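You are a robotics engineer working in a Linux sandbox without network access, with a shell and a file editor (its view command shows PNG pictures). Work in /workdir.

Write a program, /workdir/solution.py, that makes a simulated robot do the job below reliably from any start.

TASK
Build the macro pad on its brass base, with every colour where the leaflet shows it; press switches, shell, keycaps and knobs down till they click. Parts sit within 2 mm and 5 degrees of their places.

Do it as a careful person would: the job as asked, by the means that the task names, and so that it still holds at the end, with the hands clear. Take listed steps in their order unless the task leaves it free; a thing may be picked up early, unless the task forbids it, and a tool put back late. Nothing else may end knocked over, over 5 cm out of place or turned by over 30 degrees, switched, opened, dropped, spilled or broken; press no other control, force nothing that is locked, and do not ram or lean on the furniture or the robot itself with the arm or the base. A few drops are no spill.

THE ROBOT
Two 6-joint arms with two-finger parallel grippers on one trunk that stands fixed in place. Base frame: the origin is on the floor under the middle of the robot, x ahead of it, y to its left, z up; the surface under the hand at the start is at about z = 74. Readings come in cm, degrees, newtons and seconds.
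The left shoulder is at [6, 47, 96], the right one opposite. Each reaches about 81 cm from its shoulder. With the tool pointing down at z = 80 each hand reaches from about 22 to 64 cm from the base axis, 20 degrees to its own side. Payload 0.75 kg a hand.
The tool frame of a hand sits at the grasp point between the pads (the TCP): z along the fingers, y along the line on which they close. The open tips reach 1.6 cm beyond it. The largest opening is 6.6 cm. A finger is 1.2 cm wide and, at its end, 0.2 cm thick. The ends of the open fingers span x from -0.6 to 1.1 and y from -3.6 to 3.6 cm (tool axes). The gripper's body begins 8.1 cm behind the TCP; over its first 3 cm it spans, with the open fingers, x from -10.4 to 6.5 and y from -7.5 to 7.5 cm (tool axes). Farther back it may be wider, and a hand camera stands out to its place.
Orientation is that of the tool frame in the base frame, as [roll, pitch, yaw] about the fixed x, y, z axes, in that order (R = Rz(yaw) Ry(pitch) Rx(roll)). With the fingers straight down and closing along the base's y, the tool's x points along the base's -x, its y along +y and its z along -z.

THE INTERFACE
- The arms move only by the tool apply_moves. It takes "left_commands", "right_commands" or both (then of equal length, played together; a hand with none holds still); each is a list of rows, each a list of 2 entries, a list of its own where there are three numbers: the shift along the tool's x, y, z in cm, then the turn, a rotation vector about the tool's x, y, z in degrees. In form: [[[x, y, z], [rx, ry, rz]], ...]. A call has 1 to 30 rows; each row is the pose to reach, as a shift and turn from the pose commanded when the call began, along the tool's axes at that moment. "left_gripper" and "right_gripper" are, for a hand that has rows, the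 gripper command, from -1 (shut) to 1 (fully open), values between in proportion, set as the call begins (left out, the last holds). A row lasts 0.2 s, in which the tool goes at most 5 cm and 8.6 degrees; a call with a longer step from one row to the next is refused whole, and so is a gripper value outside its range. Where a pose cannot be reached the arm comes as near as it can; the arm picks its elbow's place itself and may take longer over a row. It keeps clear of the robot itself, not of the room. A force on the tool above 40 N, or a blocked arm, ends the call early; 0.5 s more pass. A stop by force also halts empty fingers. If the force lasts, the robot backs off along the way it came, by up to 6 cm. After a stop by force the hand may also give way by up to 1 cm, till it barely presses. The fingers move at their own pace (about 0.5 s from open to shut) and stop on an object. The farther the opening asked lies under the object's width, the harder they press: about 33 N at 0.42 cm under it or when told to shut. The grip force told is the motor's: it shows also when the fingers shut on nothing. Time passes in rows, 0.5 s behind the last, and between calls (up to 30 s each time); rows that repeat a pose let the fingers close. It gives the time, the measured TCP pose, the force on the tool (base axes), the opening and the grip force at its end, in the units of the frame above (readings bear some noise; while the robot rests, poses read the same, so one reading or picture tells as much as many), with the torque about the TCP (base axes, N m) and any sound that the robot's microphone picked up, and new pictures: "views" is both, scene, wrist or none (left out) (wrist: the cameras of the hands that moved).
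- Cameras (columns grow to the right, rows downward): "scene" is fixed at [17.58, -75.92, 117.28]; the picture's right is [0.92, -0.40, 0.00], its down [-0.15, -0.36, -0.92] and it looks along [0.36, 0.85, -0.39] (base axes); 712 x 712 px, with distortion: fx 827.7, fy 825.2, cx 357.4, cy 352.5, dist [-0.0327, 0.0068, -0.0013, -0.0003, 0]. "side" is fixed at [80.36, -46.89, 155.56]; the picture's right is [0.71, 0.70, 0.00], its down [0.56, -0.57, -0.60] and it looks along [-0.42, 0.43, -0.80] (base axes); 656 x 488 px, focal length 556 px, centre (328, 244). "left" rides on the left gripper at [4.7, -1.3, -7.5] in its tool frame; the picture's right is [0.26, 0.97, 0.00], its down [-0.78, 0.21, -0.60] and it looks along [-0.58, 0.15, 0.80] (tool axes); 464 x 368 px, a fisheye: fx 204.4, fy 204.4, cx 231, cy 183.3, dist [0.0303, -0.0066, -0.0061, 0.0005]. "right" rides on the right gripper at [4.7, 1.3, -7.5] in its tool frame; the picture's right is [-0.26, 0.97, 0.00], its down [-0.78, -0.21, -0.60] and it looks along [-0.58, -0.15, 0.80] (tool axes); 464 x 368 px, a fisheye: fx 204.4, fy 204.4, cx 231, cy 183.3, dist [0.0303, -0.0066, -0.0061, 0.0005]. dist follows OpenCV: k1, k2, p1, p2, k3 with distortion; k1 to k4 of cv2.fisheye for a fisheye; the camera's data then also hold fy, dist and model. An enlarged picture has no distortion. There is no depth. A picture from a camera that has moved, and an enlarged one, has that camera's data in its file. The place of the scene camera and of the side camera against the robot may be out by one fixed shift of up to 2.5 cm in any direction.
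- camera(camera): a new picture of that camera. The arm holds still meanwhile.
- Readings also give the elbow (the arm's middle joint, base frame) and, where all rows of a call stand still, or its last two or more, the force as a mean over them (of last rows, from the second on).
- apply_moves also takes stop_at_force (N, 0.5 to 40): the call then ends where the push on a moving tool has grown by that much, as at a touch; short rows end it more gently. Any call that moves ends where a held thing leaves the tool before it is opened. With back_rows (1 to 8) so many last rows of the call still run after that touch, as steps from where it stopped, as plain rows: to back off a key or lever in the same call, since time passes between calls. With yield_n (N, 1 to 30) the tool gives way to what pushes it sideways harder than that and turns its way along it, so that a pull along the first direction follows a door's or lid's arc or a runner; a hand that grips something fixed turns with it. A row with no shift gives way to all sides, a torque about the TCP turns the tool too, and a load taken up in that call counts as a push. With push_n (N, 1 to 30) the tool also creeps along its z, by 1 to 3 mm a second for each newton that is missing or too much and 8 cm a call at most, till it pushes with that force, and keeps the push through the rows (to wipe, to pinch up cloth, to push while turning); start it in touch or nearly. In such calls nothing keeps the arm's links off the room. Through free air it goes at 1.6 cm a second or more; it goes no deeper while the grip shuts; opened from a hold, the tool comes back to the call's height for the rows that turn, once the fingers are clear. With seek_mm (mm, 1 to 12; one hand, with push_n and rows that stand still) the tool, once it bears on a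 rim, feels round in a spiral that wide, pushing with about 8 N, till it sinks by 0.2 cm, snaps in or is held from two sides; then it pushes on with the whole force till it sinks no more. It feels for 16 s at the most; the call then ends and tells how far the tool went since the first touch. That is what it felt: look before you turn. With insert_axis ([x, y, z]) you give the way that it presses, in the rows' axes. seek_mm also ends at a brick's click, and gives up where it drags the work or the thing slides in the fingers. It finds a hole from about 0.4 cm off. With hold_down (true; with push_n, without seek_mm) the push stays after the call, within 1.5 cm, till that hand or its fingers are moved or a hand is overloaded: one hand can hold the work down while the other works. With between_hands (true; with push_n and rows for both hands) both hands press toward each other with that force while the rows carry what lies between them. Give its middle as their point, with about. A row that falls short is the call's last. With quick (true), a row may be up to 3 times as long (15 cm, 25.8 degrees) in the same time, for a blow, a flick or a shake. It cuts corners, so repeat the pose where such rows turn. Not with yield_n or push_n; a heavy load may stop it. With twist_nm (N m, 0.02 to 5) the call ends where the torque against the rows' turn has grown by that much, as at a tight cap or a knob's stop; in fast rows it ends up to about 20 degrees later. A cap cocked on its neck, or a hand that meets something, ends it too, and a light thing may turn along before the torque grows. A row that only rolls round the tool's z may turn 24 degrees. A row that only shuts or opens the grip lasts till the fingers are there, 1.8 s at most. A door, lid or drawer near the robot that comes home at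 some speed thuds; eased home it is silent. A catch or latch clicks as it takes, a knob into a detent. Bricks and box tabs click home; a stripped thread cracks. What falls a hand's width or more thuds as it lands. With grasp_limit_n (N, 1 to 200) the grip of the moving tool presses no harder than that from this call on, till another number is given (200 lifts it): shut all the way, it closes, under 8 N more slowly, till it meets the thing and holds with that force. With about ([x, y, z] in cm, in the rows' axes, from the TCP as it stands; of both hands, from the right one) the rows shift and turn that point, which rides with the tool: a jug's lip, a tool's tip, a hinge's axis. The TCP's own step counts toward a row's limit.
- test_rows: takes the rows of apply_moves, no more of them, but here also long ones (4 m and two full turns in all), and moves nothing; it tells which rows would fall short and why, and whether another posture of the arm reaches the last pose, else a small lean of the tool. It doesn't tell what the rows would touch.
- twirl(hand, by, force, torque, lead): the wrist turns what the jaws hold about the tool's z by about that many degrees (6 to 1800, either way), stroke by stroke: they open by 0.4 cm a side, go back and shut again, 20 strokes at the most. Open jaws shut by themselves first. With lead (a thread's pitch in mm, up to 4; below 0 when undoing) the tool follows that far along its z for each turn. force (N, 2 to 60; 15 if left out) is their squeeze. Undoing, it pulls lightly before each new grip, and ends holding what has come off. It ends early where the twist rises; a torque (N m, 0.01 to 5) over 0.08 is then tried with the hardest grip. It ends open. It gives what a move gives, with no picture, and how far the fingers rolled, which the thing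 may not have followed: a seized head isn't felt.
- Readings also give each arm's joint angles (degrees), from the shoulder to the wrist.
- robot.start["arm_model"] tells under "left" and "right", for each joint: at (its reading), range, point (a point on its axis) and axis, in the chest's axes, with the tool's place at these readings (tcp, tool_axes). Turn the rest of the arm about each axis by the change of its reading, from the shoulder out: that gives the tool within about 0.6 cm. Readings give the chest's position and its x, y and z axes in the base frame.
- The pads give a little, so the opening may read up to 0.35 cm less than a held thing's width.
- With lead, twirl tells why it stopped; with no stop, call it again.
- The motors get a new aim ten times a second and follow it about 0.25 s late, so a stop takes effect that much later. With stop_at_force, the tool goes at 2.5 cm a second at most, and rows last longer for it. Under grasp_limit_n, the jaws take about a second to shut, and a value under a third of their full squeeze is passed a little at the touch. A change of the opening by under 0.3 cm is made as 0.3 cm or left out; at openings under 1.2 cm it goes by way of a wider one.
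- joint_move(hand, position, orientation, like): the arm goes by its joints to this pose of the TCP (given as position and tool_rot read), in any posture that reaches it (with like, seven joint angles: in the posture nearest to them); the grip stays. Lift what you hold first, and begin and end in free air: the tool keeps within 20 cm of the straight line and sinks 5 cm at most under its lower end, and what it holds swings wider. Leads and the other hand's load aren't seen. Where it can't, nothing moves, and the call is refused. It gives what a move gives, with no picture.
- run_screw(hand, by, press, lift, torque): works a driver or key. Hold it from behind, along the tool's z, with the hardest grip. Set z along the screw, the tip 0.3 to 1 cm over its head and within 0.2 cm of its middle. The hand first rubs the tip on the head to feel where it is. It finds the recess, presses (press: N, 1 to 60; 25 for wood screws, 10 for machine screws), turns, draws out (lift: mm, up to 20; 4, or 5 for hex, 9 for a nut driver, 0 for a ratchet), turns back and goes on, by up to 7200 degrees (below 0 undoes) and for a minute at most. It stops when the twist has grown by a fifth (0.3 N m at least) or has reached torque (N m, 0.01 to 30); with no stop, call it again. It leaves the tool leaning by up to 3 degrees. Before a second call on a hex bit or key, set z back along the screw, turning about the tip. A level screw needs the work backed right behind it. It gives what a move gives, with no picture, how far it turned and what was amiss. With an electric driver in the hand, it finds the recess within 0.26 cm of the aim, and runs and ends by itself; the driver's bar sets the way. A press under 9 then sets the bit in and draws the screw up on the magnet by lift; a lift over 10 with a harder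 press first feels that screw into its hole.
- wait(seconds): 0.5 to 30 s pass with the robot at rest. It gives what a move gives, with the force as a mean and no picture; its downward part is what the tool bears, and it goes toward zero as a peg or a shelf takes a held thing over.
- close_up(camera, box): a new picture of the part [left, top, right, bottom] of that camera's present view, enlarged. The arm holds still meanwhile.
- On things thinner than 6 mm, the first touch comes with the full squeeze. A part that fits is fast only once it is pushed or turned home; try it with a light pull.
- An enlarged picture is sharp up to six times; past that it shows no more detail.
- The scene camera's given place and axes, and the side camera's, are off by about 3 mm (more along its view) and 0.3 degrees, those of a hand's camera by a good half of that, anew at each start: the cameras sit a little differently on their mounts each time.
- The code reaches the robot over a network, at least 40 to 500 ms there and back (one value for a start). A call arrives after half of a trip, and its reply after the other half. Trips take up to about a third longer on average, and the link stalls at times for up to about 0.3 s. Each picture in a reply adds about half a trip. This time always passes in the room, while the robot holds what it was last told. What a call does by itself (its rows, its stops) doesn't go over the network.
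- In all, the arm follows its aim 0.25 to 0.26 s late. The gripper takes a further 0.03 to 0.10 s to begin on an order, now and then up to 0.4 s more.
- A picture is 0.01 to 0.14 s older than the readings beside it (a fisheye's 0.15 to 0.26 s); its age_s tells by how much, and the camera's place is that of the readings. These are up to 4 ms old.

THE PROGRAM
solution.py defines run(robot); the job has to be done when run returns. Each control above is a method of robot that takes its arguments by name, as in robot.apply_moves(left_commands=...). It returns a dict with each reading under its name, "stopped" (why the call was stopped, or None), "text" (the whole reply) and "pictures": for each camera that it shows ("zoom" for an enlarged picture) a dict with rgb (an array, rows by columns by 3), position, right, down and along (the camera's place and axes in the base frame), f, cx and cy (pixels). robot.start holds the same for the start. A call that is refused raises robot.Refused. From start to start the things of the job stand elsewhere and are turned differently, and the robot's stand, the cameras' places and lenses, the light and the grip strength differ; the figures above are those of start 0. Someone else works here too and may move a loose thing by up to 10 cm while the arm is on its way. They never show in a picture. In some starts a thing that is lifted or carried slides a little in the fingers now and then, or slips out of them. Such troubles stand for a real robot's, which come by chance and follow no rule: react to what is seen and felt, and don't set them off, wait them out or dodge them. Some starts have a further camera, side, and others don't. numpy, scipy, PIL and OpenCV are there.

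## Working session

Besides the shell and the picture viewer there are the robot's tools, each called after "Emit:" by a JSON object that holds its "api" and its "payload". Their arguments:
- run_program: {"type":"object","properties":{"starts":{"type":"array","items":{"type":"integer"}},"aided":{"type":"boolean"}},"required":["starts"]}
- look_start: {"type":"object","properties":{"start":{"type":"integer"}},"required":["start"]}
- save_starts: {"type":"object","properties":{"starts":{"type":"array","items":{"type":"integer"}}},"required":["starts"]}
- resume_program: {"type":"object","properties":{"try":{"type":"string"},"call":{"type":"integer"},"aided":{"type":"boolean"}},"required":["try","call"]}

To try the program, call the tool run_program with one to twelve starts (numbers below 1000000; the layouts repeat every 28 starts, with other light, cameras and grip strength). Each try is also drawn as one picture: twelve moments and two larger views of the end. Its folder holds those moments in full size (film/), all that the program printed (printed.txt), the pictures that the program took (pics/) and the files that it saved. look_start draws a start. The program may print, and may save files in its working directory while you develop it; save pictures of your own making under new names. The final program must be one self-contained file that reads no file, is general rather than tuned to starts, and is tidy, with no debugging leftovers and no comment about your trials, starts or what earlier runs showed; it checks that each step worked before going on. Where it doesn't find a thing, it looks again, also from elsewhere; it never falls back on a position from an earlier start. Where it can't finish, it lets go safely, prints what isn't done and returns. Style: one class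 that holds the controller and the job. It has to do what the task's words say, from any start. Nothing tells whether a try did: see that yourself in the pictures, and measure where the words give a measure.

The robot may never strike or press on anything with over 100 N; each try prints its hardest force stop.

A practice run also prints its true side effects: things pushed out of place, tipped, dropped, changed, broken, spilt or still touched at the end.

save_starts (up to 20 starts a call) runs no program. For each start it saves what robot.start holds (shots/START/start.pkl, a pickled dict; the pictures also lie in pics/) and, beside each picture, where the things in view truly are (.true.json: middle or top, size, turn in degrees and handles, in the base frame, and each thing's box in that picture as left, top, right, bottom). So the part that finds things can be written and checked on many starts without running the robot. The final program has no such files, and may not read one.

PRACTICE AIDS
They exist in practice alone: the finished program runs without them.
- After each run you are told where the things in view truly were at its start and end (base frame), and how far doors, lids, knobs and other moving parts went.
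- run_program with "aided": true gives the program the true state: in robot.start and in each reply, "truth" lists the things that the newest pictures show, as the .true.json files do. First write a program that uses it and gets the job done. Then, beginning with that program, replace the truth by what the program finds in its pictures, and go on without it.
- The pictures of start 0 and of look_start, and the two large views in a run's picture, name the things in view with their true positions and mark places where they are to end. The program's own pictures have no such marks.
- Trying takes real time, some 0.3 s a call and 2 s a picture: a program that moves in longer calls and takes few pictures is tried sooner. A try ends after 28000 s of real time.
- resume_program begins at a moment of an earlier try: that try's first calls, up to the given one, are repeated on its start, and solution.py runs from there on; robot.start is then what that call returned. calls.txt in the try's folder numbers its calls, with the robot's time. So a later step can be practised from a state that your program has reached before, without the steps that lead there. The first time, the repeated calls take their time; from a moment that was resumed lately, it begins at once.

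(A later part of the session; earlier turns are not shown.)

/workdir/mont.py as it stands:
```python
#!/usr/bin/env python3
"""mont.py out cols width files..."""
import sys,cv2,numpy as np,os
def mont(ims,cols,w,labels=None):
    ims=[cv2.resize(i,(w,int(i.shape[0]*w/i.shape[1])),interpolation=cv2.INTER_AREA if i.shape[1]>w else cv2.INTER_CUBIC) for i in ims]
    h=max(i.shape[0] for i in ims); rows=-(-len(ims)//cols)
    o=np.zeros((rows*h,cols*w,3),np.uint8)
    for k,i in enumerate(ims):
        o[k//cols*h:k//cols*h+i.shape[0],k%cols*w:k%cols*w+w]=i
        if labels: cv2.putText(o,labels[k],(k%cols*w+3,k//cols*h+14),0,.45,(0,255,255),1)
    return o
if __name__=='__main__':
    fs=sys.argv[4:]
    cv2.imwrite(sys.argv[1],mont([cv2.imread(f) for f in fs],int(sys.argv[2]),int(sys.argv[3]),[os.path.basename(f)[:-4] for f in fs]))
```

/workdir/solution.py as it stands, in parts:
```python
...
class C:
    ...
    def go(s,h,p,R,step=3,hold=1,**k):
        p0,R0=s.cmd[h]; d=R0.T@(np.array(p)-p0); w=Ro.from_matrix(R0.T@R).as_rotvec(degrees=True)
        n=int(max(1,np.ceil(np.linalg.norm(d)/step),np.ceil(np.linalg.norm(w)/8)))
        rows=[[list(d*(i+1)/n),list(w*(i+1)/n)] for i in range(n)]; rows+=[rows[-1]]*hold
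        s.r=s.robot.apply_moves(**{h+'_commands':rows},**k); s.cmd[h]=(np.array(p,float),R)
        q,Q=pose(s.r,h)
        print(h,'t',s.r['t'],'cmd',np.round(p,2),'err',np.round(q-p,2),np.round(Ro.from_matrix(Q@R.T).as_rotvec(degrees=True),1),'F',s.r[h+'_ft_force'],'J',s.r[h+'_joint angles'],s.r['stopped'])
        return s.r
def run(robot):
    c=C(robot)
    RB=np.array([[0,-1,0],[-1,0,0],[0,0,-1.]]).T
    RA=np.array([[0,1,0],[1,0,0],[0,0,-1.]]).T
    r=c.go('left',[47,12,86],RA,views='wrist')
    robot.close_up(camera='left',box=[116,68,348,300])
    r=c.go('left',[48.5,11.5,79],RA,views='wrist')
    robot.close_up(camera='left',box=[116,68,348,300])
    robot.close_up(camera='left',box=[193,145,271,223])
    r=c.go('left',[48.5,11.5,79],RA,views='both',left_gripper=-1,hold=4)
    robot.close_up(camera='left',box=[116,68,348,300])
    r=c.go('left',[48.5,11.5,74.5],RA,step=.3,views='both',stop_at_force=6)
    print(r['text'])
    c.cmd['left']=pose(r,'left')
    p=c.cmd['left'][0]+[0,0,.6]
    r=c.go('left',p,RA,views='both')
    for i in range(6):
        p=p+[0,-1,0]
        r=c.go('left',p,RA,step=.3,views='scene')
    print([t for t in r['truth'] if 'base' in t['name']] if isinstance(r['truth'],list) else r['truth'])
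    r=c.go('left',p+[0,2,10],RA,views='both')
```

View /workdir/tmp/a.png

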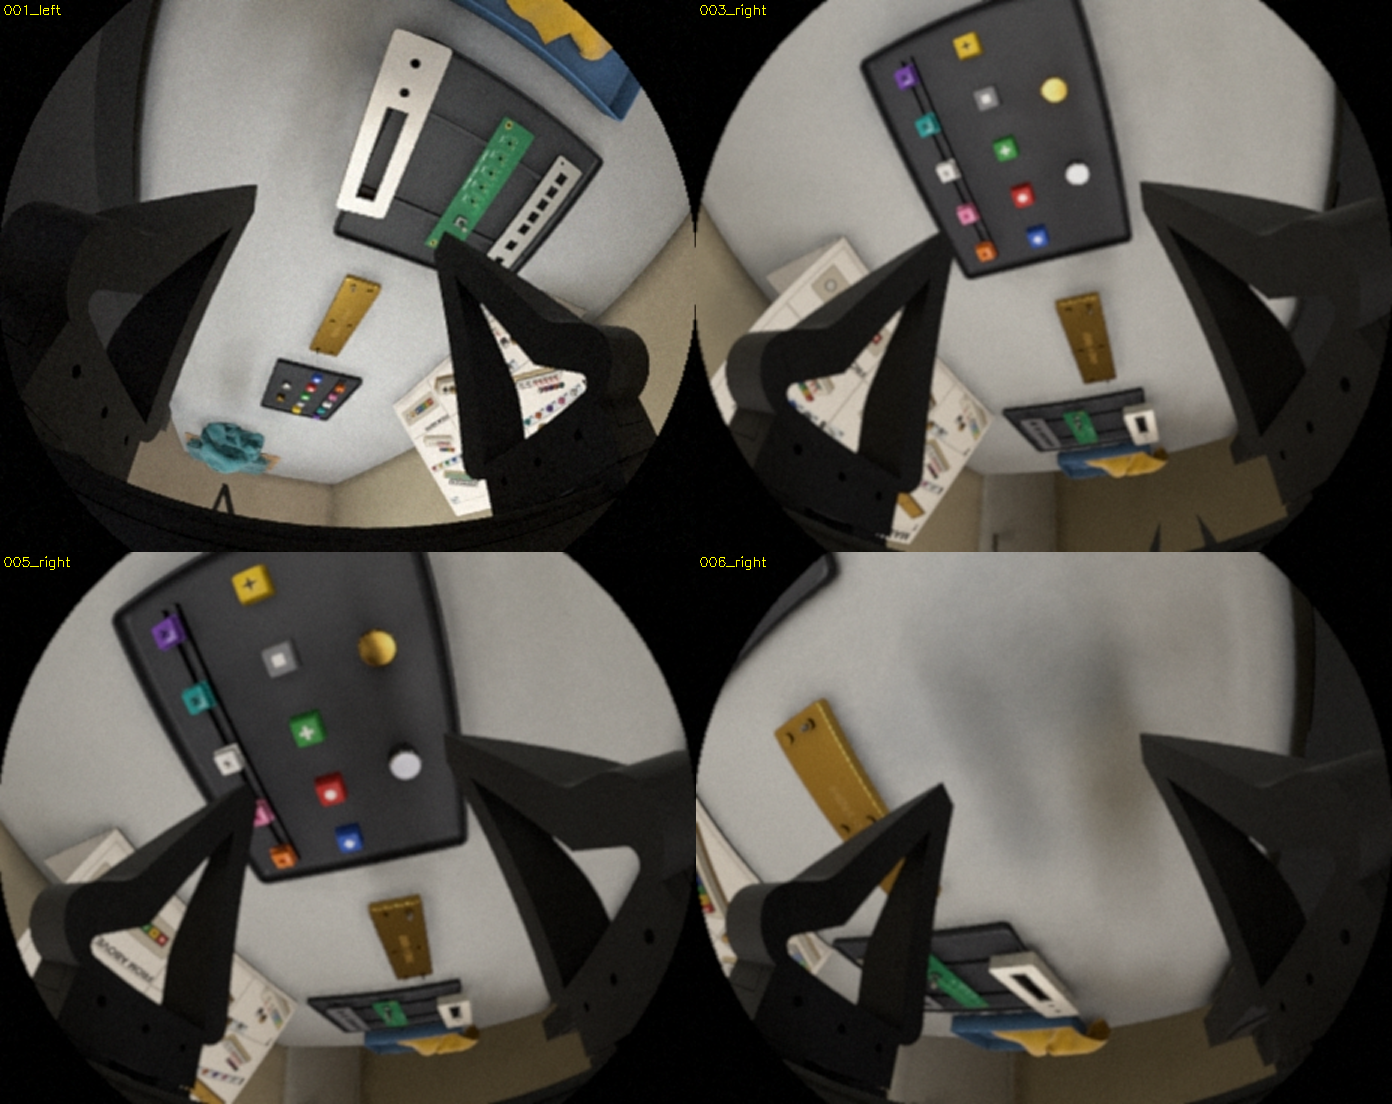

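Emit:
{"api": "run_program", "payload": {"starts": [0], "aided": true}}

```text
start 0: the program ran to its end; ended at 26 s after 16 calls; force stops 0; side effects: none; picture: runs/005_start0/film.png
truly, at the start (base frame, cm): green pad board middle [55.0, 26.5, 76.4], turned -90.0 degrees; silver pad plate middle [63.1, 26.5, 75.4], turned -90.0 degrees; cream pad shell middle [43.0, 28.6, 76.2], turned 95.0 degrees; teal pad switch middle [55.8, -31.2, 75.8], turned -90.0 degrees; orange pad switch middle [55.8, -18.6, 75.8], turned -90.0 degrees; purple pad switch middle [55.8, -35.4, 75.8], turned -90.0 degrees; pink pad switch middle [55.8, -22.8, 75.8], turned -90.0 degrees; white pad switch middle [55.8, -27.0, 75.8], turned -90.0 degrees; red pad keycap middle [50.8, -22.6, 75.0], turned -90.0 degrees; yellow pad keycap middle [50.8, -35.8, 75.0], turned -90.0 degrees; green pad keycap middle [50.8, -27.0, 75.0], turned -90.0 degrees; blue pad keycap middle [50.8, -18.2, 75.0], turned -90.0 degrees; grey pad keycap middle [50.8, -31.4, 75.0], turned -90.0 degrees; gold pad knob middle [45.8, -30.5, 75.1], turned -90.0 degrees; silver pad knob middle [45.8, -23.5, 75.1], turned -90.0 degrees; black key parts tray middle [50.8, -27.0, 74.7], turned -90.0 degrees
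truly, at the end (base frame, cm): green pad board middle [55.0, 26.5, 76.4], turned -90.0 degrees; silver pad plate middle [63.1, 26.5, 75.4], turned -90.0 degrees; cream pad shell middle [43.0, 28.6, 76.2], turned 95.0 degrees; teal pad switch middle [55.8, -31.2, 75.8], turned -90.0 degrees; orange pad switch middle [55.8, -18.6, 75.8], turned -90.0 degrees; purple pad switch middle [55.8, -35.4, 75.8], turned -90.0 degrees; pink pad switch middle [55.8, -22.8, 75.8], turned -90.0 degrees; white pad switch middle [55.8, -27.0, 75.8], turned -90.0 degrees; red pad keycap middle [50.8, -22.6, 75.0], turned -90.0 degrees; yellow pad keycap middle [50.8, -35.8, 75.0], turned -90.0 degrees; green pad keycap middle [50.8, -27.0, 75.0], turned -90.0 degrees; blue pad keycap middle [50.8, -18.2, 75.0], turned -90.0 degrees; grey pad keycap middle [50.8, -31.4, 75.0], turned -90.0 degrees; gold pad knob middle [45.8, -30.5, 75.1], turned -90.0 degrees; silver pad knob middle [45.8, -23.5, 75.1], turned -90.0 degrees; brass pad base middle [49.0, 0.0, 75.1], turned -90.0 degrees
 t 11.9 cmd [48.5 11.5 74.5] err [-0.02 -0.34  1.03] [-0.7 -0.1  0.2] F [-0.9, 0.4, 1.7] J [40.0, 55.7, 0.0, 58.9, 0.5, 64.9, -50.0] stopped in row 16 (left hand): the force on the tool changed by as much as was asked; the commanded pose now lies on the row's line, as far along as the tool got
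t: 11.9
left_position: [48.48, 11.16, 75.53]
left_tool_rot: [179.9, 0.7, 90.2]
left_ft_force: [-0.9, 0.4, 1.7]
left_wrist_torque: [0.0, -0.04, 0.0]
left_gripper_width: 0.0
left_grip_force: 25.8
left_joint angles: [40.0, 55.7, 0.0, 58.9, 0.5, 64.9, -50.0]
left_elbow: [27.6, 28.9, 107.99]
right_position: [38.53, -30.85, 98.81]
right_tool_rot: [-179.8, -0.4, -179.9]
right_ft_force: [-0.9, 0.3, -0.5]
right_wrist_torque: [-0.05, 0.01, -0.01]
right_gripper_width: 6.61
right_grip_force: 0.1
right_joint angles: [26.4, 2.6, 0.0, 100.8, 0.1, 77.2, 26.2]
right_elbow: [12.5, -43.82, 125.72]
left joints allow a turn about the tool's z of: [120.0, -220.0]
chest position: [-0.02, 0.01, 95.99]
chest axes: [[1.0, 0.0, 0.0001], [0.0, 1.0, 0.0], [-0.0001, 0.0, 1.0]]
stopped in row 16 (left hand): the force on the tool changed by as much as was asked; the commanded pose now lies on the row's line, as far along as the tool got
left t 13.1 cmd [48.48 11.16 76.13] err [-0.1   0.16 -0.35] [0.1 0.5 0.2] F [-2.8, 2.1, -0.3] J [40.0, 55.7, 0.0, 58.2, 0.2, 66.5, -49.9] None
left t 14.9 cmd [48.48 10.16 76.13] err [ 0.25 -0.07  0.76] [-0.6 -0.4  0.2] F [-4.0, 4.5, 0.7] J [40.8, 56.2, 0.0, 55.0, 0.2, 68.1, -49.2] None
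left t 16.7 cmd [48.48  9.16 76.13] err [0.29 0.01 0.8 ] [-0.6 -0.4  0.3] F [-4.9, 4.6, -0.1] J [41.4, 57.9, 0.0, 51.5, 0.2, 69.9, -48.4] None
left t 18.4 cmd [48.48  8.16 76.13] err [0.28 0.03 0.82] [-0.6 -0.3  0.2] F [-4.9, 5.1, 0.2] J [42.2, 59.8, 0.0, 47.7, 0.2, 71.9, -47.7] None
left t 20.2 cmd [48.48  7.16 76.13] err [ 0.25 -0.02  0.83] [-0.5 -0.4  0.2] F [-5.9, 4.9, 1.2] J [43.0, 62.0, 0.0, 43.3, 0.1, 74.1, -46.9] None
left t 21.9 cmd [48.48  6.16 76.13] err [0.34 0.   0.8 ] [-0.5 -0.4  0.2] F [-6.0, 5.5, 0.5] J [43.6, 64.8, 0.0, 37.7, 0.1, 76.9, -46.2] None
left t 23.7 cmd [48.48  5.16 76.13] err [ 0.34 -0.1   0.75] [-0.5 -0.4  0.2] F [-5.9, 4.8, 0.8] J [44.4, 68.3, 0.0, 30.6, 0.1, 80.4, -45.5] None
[{'name': 'brass pad base', 'centre': [49.0, 0.0, 75.1], 'size': [18.2, 5.2, 2.2], 'yaw': -90.0, 'tilt': 0, 'foot_top_z': [74.0, 76.2]}]
left t 25.4 cmd [48.48  7.16 86.13] err [-0.32  0.   -1.69] [0.9 1.  0.2] F [6.7, -5.2, -0.7] J [43.4, 57.9, 0.0, 36.7, 0.0, 86.7, -46.5] None
```

```bash
cd /workdir; ls runs/005_start0/pics/*.png | tr '\n' ' '; cd runs/005_start0/pics; ../../../mont.py ../../../tmp/a.png 3 600 002_zoom.png 004_zoom.png 005_zoom.png 007_zoom.png 008_left.png 015_scene.png
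```

```text
runs/005_start0/pics/000_left.png runs/005_start0/pics/000_right.png runs/005_start0/pics/000_scene.png runs/005_start0/pics/000_side.png runs/005_start0/pics/001_left.png runs/005_start0/pics/002_zoom.png runs/005_start0/pics/003_left.png runs/005_start0/pics/004_zoom.png runs/005_start0/pics/006_zoom.png runs/005_start0/pics/007_left.png runs/005_start0/pics/007_scene.png runs/005_start0/pics/008_zoom.png runs/005_start0/pics/009_left.png runs/005_start0/pics/009_scene.png runs/005_start0/pics/010_left.png runs/005_start0/pics/010_scene.png runs/005_start0/pics/011_scene.png runs/005_start0/pics/012_scene.png runs/005_start0/pics/013_scene.png runs/005_start0/pics/014_scene.png runs/005_start0/pics/015_scene.png runs/005_start0/pics/016_scene.png runs/005_start0/pics/017_left.png runs/005_start0/pics/017_scene.png [ WARN:0@0.028] global loadsave.cpp:275 findDecoder imread_('005_zoom.png'): can't open/read file: check file path/integrity
[ WARN:0@0.028] global loadsave.cpp:275 findDecoder imread_('007_zoom.png'): can't open/read file: check file path/integrity
[ WARN:0@0.028] global loadsave.cpp:275 findDecoder imread_('008_left.png'): can't open/read file: check file path/integrity
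Traceback (most recent call last):
  File "/workdir/runs/005_start0/pics/../../../mont.py", line 14, in <module>
    cv2.imwrite(sys.argv[1],mont([cv2.imread(f) for f in fs],int(sys.argv[2]),int(sys.argv[3]),[os.path.basename(f)[:-4] for f in fs]))
                            ~~~~^^^^^^^^^^^^^^^^^^^^^^^^^^^^^^^^^^^^^^^^^^^^^^^^^^^^^^^^^^^^^^^^^^^^^^^^^^^^^^^^^^^^^^^^^^^^^^^^^^^^^^
  File "/workdir/runs/005_start0/pics/../../../mont.py", line 5, in mont
    ims=[cv2.resize(i,(w,int(i.shape[0]*w/i.shape[1])),interpolation=cv2.INTER_AREA if i.shape[1]>w else cv2.INTER_CUBIC) for i in ims]
                             ^^^^^^^
AttributeError: 'NoneType' object has no attribute 'shape'
```

View /workdir/tmp/a.png

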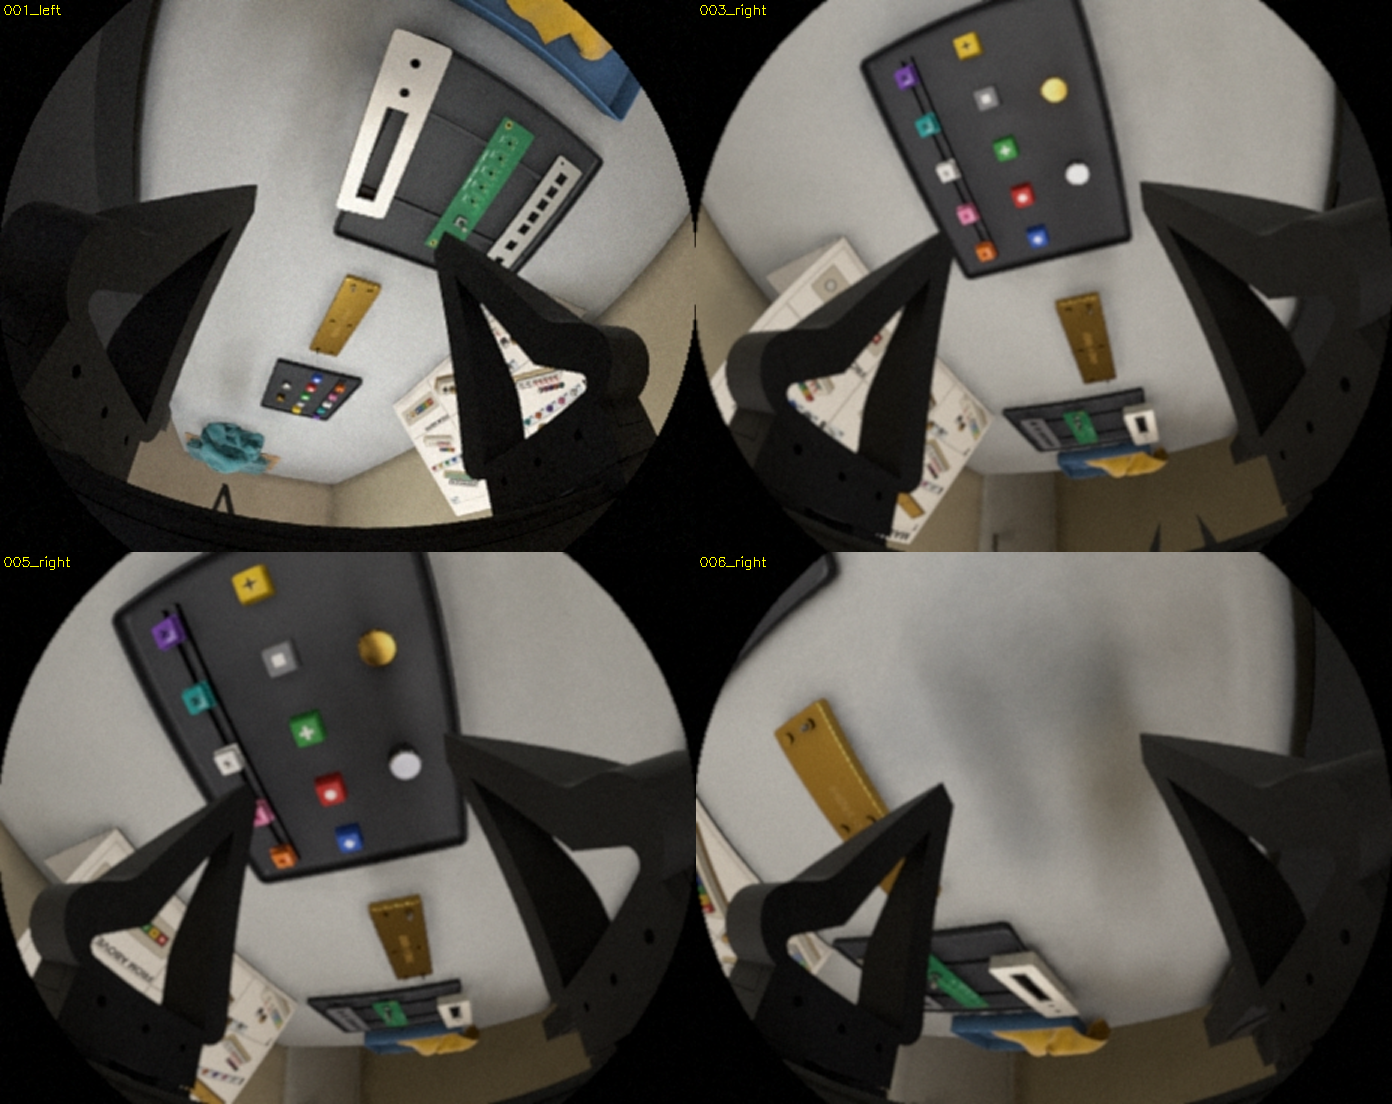

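```bash
cd /workdir; sed -i "s/^    fs=sys.argv\[4:\]/    fs=[f for f in sys.argv[4:] if os.path.exists(f)]\n    if os.path.exists(sys.argv[1]): os.remove(sys.argv[1])/" mont.py; cd runs/005_start0/pics; ../../../mont.py ../../../tmp/a.png 3 520 002_zoom.png 004_zoom.png 006_zoom.png 008_zoom.png 009_left.png 015_scene.png; cd /workdir; python3 - <<'E'
s=open('solution.py').read()
i=s.index("    r=c.go('left',[47,12,86]")
s=s[:i]+'''    r=c.go('left',[47,12,86],RA,left_gripper=-1)
    r=c.go('left',[48.5,11.5,79],RA)
    p=np.array([48.5,11.5,75.4])
    r=c.go('left',p,RA,step=.3)
    for i in range(5):
        p=p+[0,-1,0]
        r=c.go('left',p,RA,step=.3,views='wrist')
        print([t for t in r['truth'] if 'base' in t['name']])
    r=c.go('left',p+[0,2,10],RA,views='wrist')
'''
open('solution.py','w').write(s)
E
```

```text
(no output)
```

View /workdir/tmp/a.png

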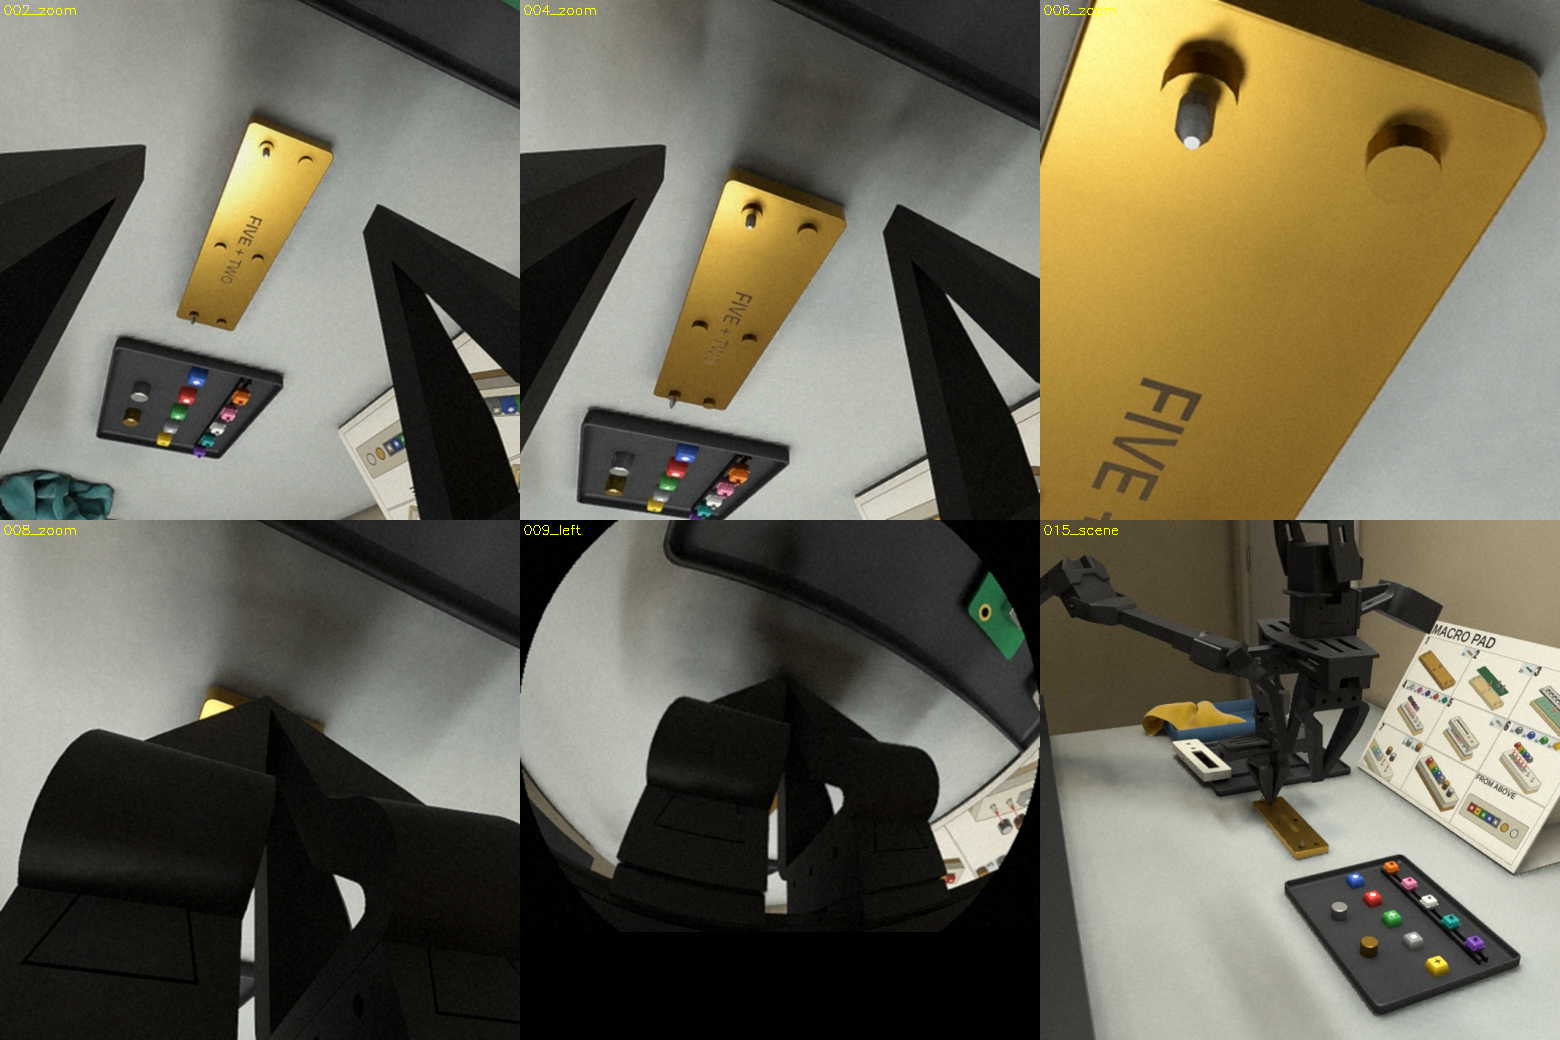

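Emit:
{"api": "run_program", "payload": {"starts": [0], "aided": true}}

```text
start 0: the program ran to its end; ended at 18 s after 9 calls; force stops 0; side effects: none; picture: runs/006_start0/film.png
truly, at the start (base frame, cm): green pad board middle [55.0, 26.5, 76.4], turned -90.0 degrees; silver pad plate middle [63.1, 26.5, 75.4], turned -90.0 degrees; cream pad shell middle [43.0, 28.6, 76.2], turned 95.0 degrees; teal pad switch middle [55.8, -31.2, 75.8], turned -90.0 degrees; orange pad switch middle [55.8, -18.6, 75.8], turned -90.0 degrees; purple pad switch middle [55.8, -35.4, 75.8], turned -90.0 degrees; pink pad switch middle [55.8, -22.8, 75.8], turned -90.0 degrees; white pad switch middle [55.8, -27.0, 75.8], turned -90.0 degrees; red pad keycap middle [50.8, -22.6, 75.0], turned -90.0 degrees; yellow pad keycap middle [50.8, -35.8, 75.0], turned -90.0 degrees; green pad keycap middle [50.8, -27.0, 75.0], turned -90.0 degrees; blue pad keycap middle [50.8, -18.2, 75.0], turned -90.0 degrees; grey pad keycap middle [50.8, -31.4, 75.0], turned -90.0 degrees; gold pad knob middle [45.8, -30.5, 75.1], turned -90.0 degrees; silver pad knob middle [45.8, -23.5, 75.1], turned -90.0 degrees; black key parts tray middle [50.8, -27.0, 74.7], turned -90.0 degrees
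truly, at the end (base frame, cm): green pad board middle [55.0, 26.5, 76.4], turned -90.0 degrees; silver pad plate middle [63.1, 26.5, 75.4], turned -90.0 degrees; cream pad shell middle [43.0, 28.6, 76.2], turned 95.0 degrees; teal pad switch middle [55.8, -31.2, 75.8], turned -90.0 degrees; orange pad switch middle [55.8, -18.6, 75.8], turned -90.0 degrees; purple pad switch middle [55.8, -35.4, 75.8], turned -90.0 degrees; pink pad switch middle [55.8, -22.8, 75.8], turned -90.0 degrees; white pad switch middle [55.8, -27.0, 75.8], turned -90.0 degrees; red pad keycap middle [50.8, -22.6, 75.0], turned -90.0 degrees; yellow pad keycap middle [50.8, -35.8, 75.0], turned -90.0 degrees; green pad keycap middle [50.8, -27.0, 75.0], turned -90.0 degrees; blue pad keycap middle [50.8, -18.2, 75.0], turned -90.0 degrees; grey pad keycap middle [50.8, -31.4, 75.0], turned -90.0 degrees; gold pad knob middle [45.8, -30.5, 75.1], turned -90.0 degrees; silver pad knob middle [45.8, -23.5, 75.1], turned -90.0 degrees; brass pad base middle [49.2, -2.4, 75.1], turned -91.0 degrees
left t 3.2 cmd [47 12 86] err [-0.07 -0.4   0.93] [-0.9 -0.6  0.2] F [0.3, -0.2, 1.1] J [40.8, 42.4, 0.0, 61.5, 0.3, 75.1, -49.1] None
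left t 4.7 cmd [48.5 11.5 79. ] err [-0.31 -0.23  0.65] [-0.4 -0.   0.2] F [-4.5, 3.3, 1.9] J [40.2, 51.2, 0.0, 59.3, 0.3, 69.3, -49.7] None
left t 7.9 cmd [48.5 11.5 75.4] err [-0.1  -0.34  0.66] [-0.5 -0.2  0.2] F [-2.5, 2.0, 0.9] J [40.2, 55.0, 0.0, 59.2, 0.2, 65.4, -49.7] None
left t 9.6 cmd [48.5 10.5 75.4] err [ 0.07 -0.16  0.58] [-0.7 -0.4  0.2] F [-5.1, 4.4, 0.7] J [40.7, 56.5, 0.0, 56.3, 0.2, 66.5, -49.3] None
[{'name': 'brass pad base', 'centre': [49.0, 0.0, 75.1], 'size': [18.2, 5.2, 2.2], 'yaw': -90.0, 'tilt': 0, 'foot_top_z': [74.0, 76.2]}]
left t 11.3 cmd [48.5  9.5 75.4] err [0.23 0.37 0.65] [-0.1 -0.1  0.4] F [-8.1, 10.0, 4.4] J [41.0, 58.0, 0.0, 53.2, -0.1, 68.7, -48.6] None
[{'name': 'brass pad base', 'centre': [49.0, 0.0, 75.1], 'size': [18.2, 5.2, 2.2], 'yaw': -90.0, 'tilt': 0, 'foot_top_z': [74.0, 76.2]}]
left t 13.0 cmd [48.5  8.5 75.4] err [0.8  0.79 0.75] [-0.1 -0.2  0.5] F [-6.7, 12.5, 5.4] J [41.1, 60.0, 0.0, 48.9, -0.1, 71.0, -48.4] None
[{'name': 'brass pad base', 'centre': [49.2, -0.6, 75.1], 'size': [18.2, 5.2, 2.2], 'yaw': -91.0, 'tilt': 0, 'foot_top_z': [74.0, 76.2]}]
left t 14.7 cmd [48.5  7.5 75.4] err [0.94 0.96 0.76] [ 0.  -0.2  0.7] F [-5.8, 12.6, 3.2] J [41.6, 62.1, 0.0, 44.7, -0.2, 73.1, -47.7] None
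[{'name': 'brass pad base', 'centre': [49.2, -1.4, 75.1], 'size': [18.2, 5.2, 2.2], 'yaw': -91.0, 'tilt': 0, 'foot_top_z': [74.0, 76.2]}]
left t 16.4 cmd [48.5  6.5 75.4] err [0.99 0.98 0.73] [ 0.  -0.3  0.8] F [-5.2, 12.5, 4.7] J [42.3, 64.5, 0.0, 39.9, -0.2, 75.4, -46.9] None
[{'name': 'brass pad base', 'centre': [49.2, -2.4, 75.1], 'size': [18.2, 5.2, 2.2], 'yaw': -91.0, 'tilt': 0, 'foot_top_z': [74.0, 76.2]}]
left t 18.2 cmd [48.5  8.5 85.4] err [-0.26 -0.04 -1.78] [ 0.7  1.4 -0.1] F [5.3, -3.7, -1.1] J [42.2, 55.3, 0.0, 43.5, 0.4, 82.8, -48.0] None
```

```bash
cd /workdir
mkdir -p dev; cat > dev/lib0.py <<'E'
import numpy as np, pickle
from scipy.spatial.transform import Rotation as Ro
def pose(r,h):
    return np.array(r[h+'_position']), Ro.from_euler('xyz',r[h+'_tool_rot'],degrees=True).as_matrix()
RB=np.array([[0,-1,0],[-1,0,0],[0,0,-1.]]).T
RA=np.array([[0,1,0],[1,0,0],[0,0,-1.]]).T
R0=np.diag([-1,1,-1.])
def rot(v): return Ro.from_rotvec(v,degrees=True).as_matrix()
class Kin:
    def __init__(s,m,chest):
        k=[0,1,3,4,5,6]
        s.q0=np.radians(np.array(m['at'])[k]); s.pt=np.array(m['point'])[k]+chest; s.ax=np.array(m['axis'])[k]
        s.ax/=np.linalg.norm(s.ax,axis=1)[:,None]
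        s.p0=np.array(m['tcp'])+chest; s.R0=Ro.from_matrix(np.array(m['tool_axes']).T).as_matrix()
    def fk(s,q):
        R=np.eye(3); t=np.zeros(3); A=[];P=[]
        for i in range(6):
            A.append(R@s.ax[i]); P.append(R@s.pt[i]+t)
            Q=Ro.from_rotvec(s.ax[i]*(q[i]-s.q0[i])).as_matrix()
            t=t+R@(s.pt[i]-Q@s.pt[i]); R=R@Q
        p=R@s.p0+t; A=np.array(A)
        return p,R@s.R0,np.vstack([np.cross(A,p-np.array(P)).T,A.T])
    def ik(s,p,R,q):
        q=np.array(q)
        for i in range(30):
            a,B,J=s.fk(q); e=np.r_[p-a,Ro.from_matrix(R@B.T).as_rotvec()]
            d=np.linalg.solve(J,e); q+=d*min(1,.3/(np.abs(d).max()+1e-12))
            if np.abs(d).max()<1e-7: break
        return q
def jq(r,h): return np.radians(np.array(r[h+'_joint angles'])[[0,1,3,4,5,6]])
def strip(r):
    o={k:v for k,v in r.items() if k!='pictures'}
    o['pictures']={k:{a:b for a,b in v.items() if a!='rgb'} for k,v in r.get('pictures',{}).items()}
    return o
class C:
    def __init__(s,robot):
        s.robot=robot; s.r=robot.start; s.log=[('start',{},strip(s.r),None)]
        s.cmd={h:pose(s.r,h) for h in('left','right')}
        s.kin={h:Kin(s.r['arm_model'][h],np.array([0,0,96.])) for h in s.cmd}
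    def call(s,name,**k):
        r=getattr(s.robot,name)(**k); s.log.append((name,k,strip(r),dict(s.cmd))); return r
    def save(s): pickle.dump(s.log,open('log.pkl','wb'))
    def go(s,h,p,R,step=3,hold=1,**k):
        p0,R0=s.cmd[h]; d=R0.T@(np.array(p)-p0); w=Ro.from_matrix(R0.T@R).as_rotvec(degrees=True)
        n=int(max(1,np.ceil(np.linalg.norm(d)/step),np.ceil(np.linalg.norm(w)/8)))
        rows=[[list(d*(i+1)/n),list(w*(i+1)/n)] for i in range(n)]; rows+=[rows[-1]]*hold
        s.cmd[h]=(np.array(p,float),R)
        s.r=s.call('apply_moves',**{h+'_commands':rows},**k)
        if s.r['stopped']: print(s.r['stopped'])
        return s.r
    def qcmd(s,h): return s.kin[h].ik(*s.cmd[h],jq(s.r,h))
    def goq(s,h,q,**k):
        p,R,_=s.kin[h].fk(q); return s.go(h,p,R,**k)
    def zoom(s,h,X,times):
        p,R=pose(s.r,h); sg=1 if h=='right' else -1
        c=p+R@[4.7,1.3*sg,-7.5]; A=np.array([[-.26*sg,.97,0],[-.78,-.21*sg,-.6],[-.58,-.15*sg,.8]])@R.T
        v=A@(np.array(X)-c); rho=np.hypot(v[0],v[1])+1e-9; th=np.arctan2(rho,v[2]); u=np.array([231,183.3])+204.4*th*v[:2]/rho
        w=232/times
        return s.call('close_up',camera=h,box=[float(max(0,u[0]-w)),float(max(0,u[1]-w)),float(min(464,u[0]+w)),float(min(368,u[1]+w))])
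E
cat dev/lib0.py > solution.py; cat >> solution.py <<'E'
def run(robot):
    c=C(robot)
    try:
        rng=np.random.default_rng(0)
        c.go('left',[35,35,98],RA)
        for h,P,R in (('right',[33,-3,82],RB),('right',[45,-28,82],RB),('left',[33,-3,82],RA)):
            if h=='left': c.go('right',[40,-35,95],RB)
            c.go(h,np.array(P)+[0,0,6],R); c.go(h,P,R)
            q=c.qcmd(h)
            for j,st in enumerate([.15,.4,.25,.3,.3,.3]):
                for sg in [1]*4+[-1]*8+[1]*4:
                    q[j]+=np.radians(st*sg); c.goq(h,q,hold=1)
            q0=q.copy()
            for i in range(25):
                c.goq(h,q0+np.radians(rng.normal(size=6)*[.5,1.2,.8,.7,.7,.7]),hold=i%2)
    finally: c.save()
E
```

```text
(no output)
```

Emit:
{"api": "run_program", "payload": {"starts": [0]}}

```text
start 0: the program ran to its end; ended at 395 s after 371 calls; force stops 0; side effects: none; picture: runs/007_start0/film.png
truly, at the start (base frame, cm): green pad board middle [55.0, 26.5, 76.4], turned -90.0 degrees; silver pad plate middle [63.1, 26.5, 75.4], turned -90.0 degrees; cream pad shell middle [43.0, 28.6, 76.2], turned 95.0 degrees; teal pad switch middle [55.8, -31.2, 75.8], turned -90.0 degrees; orange pad switch middle [55.8, -18.6, 75.8], turned -90.0 degrees; purple pad switch middle [55.8, -35.4, 75.8], turned -90.0 degrees; pink pad switch middle [55.8, -22.8, 75.8], turned -90.0 degrees; white pad switch middle [55.8, -27.0, 75.8], turned -90.0 degrees; red pad keycap middle [50.8, -22.6, 75.0], turned -90.0 degrees; yellow pad keycap middle [50.8, -35.8, 75.0], turned -90.0 degrees; green pad keycap middle [50.8, -27.0, 75.0], turned -90.0 degrees; blue pad keycap middle [50.8, -18.2, 75.0], turned -90.0 degrees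; grey pad keycap middle [50.8, -31.4, 75.0], turned -90.0 degrees; gold pad knob middle [45.8, -30.5, 75.1], turned -90.0 degrees; silver pad knob middle [45.8, -23.5, 75.1], turned -90.0 degrees; black key parts tray middle [50.8, -27.0, 74.7], turned -90.0 degrees
truly, at the end (base frame, cm): green pad board middle [55.0, 26.5, 76.4], turned -90.0 degrees; silver pad plate middle [63.1, 26.5, 75.4], turned -90.0 degrees; cream pad shell middle [43.0, 28.6, 76.2], turned 95.0 degrees; teal pad switch middle [55.8, -31.2, 75.8], turned -90.0 degrees; orange pad switch middle [55.8, -18.6, 75.8], turned -90.0 degrees; purple pad switch middle [55.8, -35.4, 75.8], turned -90.0 degrees; pink pad switch middle [55.8, -22.8, 75.8], turned -90.0 degrees; white pad switch middle [55.8, -27.0, 75.8], turned -90.0 degrees; red pad keycap middle [50.8, -22.6, 75.0], turned -90.0 degrees; yellow pad keycap middle [50.8, -35.8, 75.0], turned -90.0 degrees; green pad keycap middle [50.8, -27.0, 75.0], turned -90.0 degrees; blue pad keycap middle [50.8, -18.2, 75.0], turned -90.0 degrees; grey pad keycap middle [50.8, -31.4, 75.0], turned -90.0 degrees; gold pad knob middle [45.8, -30.5, 75.1], turned -90.0 degrees; silver pad knob middle [45.8, -23.5, 75.1], turned -90.0 degrees; brass pad base middle [49.0, 0.0, 75.1], turned -90.0 degrees
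```

```bash
cd /workdir; ls runs/007_start0; cat > dev/fr.py <<'E'
import sys; sys.path.insert(0,'dev')
from lib0 import *
import cv2
np.set_printoptions(precision=2,suppress=True,linewidth=200)
L=pickle.load(open(sys.argv[1]+'/log.pkl','rb'))
st=L[0][2]; kin={h:Kin(st['arm_model'][h],np.array([0,0,96.])) for h in('left','right')}
D={'left':[],'right':[]}
for name,k,r,cmd in L[1:]:
    if name!='apply_moves': continue
    h='left' if 'left_commands' in k else 'right'
    qj=jq(r,h); p,R=pose(r,h); q=kin[h].ik(p,R,qj); qc=kin[h].ik(*cmd[h],qj)
    a,B,J=kin[h].fk(q)
    tau=J.T@np.r_[np.array(r[h+'_ft_force'])/100,r[h+'_wrist_torque']]
    D[h].append(np.r_[np.degrees(qj),np.degrees(q),np.degrees(qc),tau])
img=np.full((6*190,1800,3),255,np.uint8)
x0=0
for h in ('right','left'):
    d=np.array(D[h]); print(h,'ik-joint mean',(d[:,6:12]-d[:,:6]).mean(0),'sd',(d[:,6:12]-d[:,:6]).std(0))
    e=d[:,12:18]-d[:,6:12]
    for j in range(6):
        A=np.c_[e[:,j],np.ones(len(e))]; s=np.linalg.lstsq(A,d[:,18+j],rcond=None)[0]
        print(j,'Nm/deg',s,'res',round((A@s-d[:,18+j]).std(),3),'e range',np.percentile(e[:,j],[2,98]))
        sc=[100,35,80,80,80,80][j]
        for i in range(len(e)):
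            x=int(x0+i*4.8); 
            cv2.circle(img,(x,int(j*190+110-sc*e[i,j])),2,(255,0,0),-1)
            if i: cv2.line(img,(x,j*190+110),(x,int(j*190+110-np.clip(100*(d[i,6+j]-d[i-1,6+j]),-70,70))),(0,0,255),1)
        cv2.line(img,(0,j*190+110),(1800,j*190+110),(0,0,0),1)
    x0+=len(e)*4.8
    np.save(f'tmp/fr_{h}.npy',d)
cv2.imwrite('tmp/a.png',img)
E
python3 dev/fr.py runs/007_start0
```

```text
calls.txt
film
film.png
log.pkl
pics
printed.txt
solution.py
right ik-joint mean [ 0.   -0.01 -0.    0.    0.    0.  ] sd [0.04 0.04 0.06 0.04 0.06 0.05]
0 Nm/deg [-0.13  0.02] res 0.25 e range [-0.24  0.27]
1 Nm/deg [-0.26 -0.09] res 0.375 e range [-2.04  0.64]
2 Nm/deg [-1.23  0.34] res 0.551 e range [-0.35  0.67]
3 Nm/deg [-0.03  0.02] res 0.092 e range [-0.2   0.94]
4 Nm/deg [-0.56 -0.07] res 0.349 e range [-0.71  0.28]
5 Nm/deg [0. 0.] res 0.023 e range [-0.57  0.36]
left ik-joint mean [-0.    0.02 -0.05 -0.01  0.03  0.01] sd [0.03 0.05 0.09 0.04 0.07 0.04]
0 Nm/deg [-0.31  0.02] res 0.312 e range [-0.24  0.25]
1 Nm/deg [-0.23  0.09] res 0.568 e range [-1.95  0.76]
2 Nm/deg [0.06 0.14] res 0.873 e range [-0.35  0.74]
3 Nm/deg [-0.03  0.  ] res 0.11 e range [-0.25  0.39]
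4 Nm/deg [-1.07 -0.11] res 0.575 e range [-0.73  0.31]
5 Nm/deg [-0.01 -0.  ] res 0.022 e range [-0.34  0.34]
```

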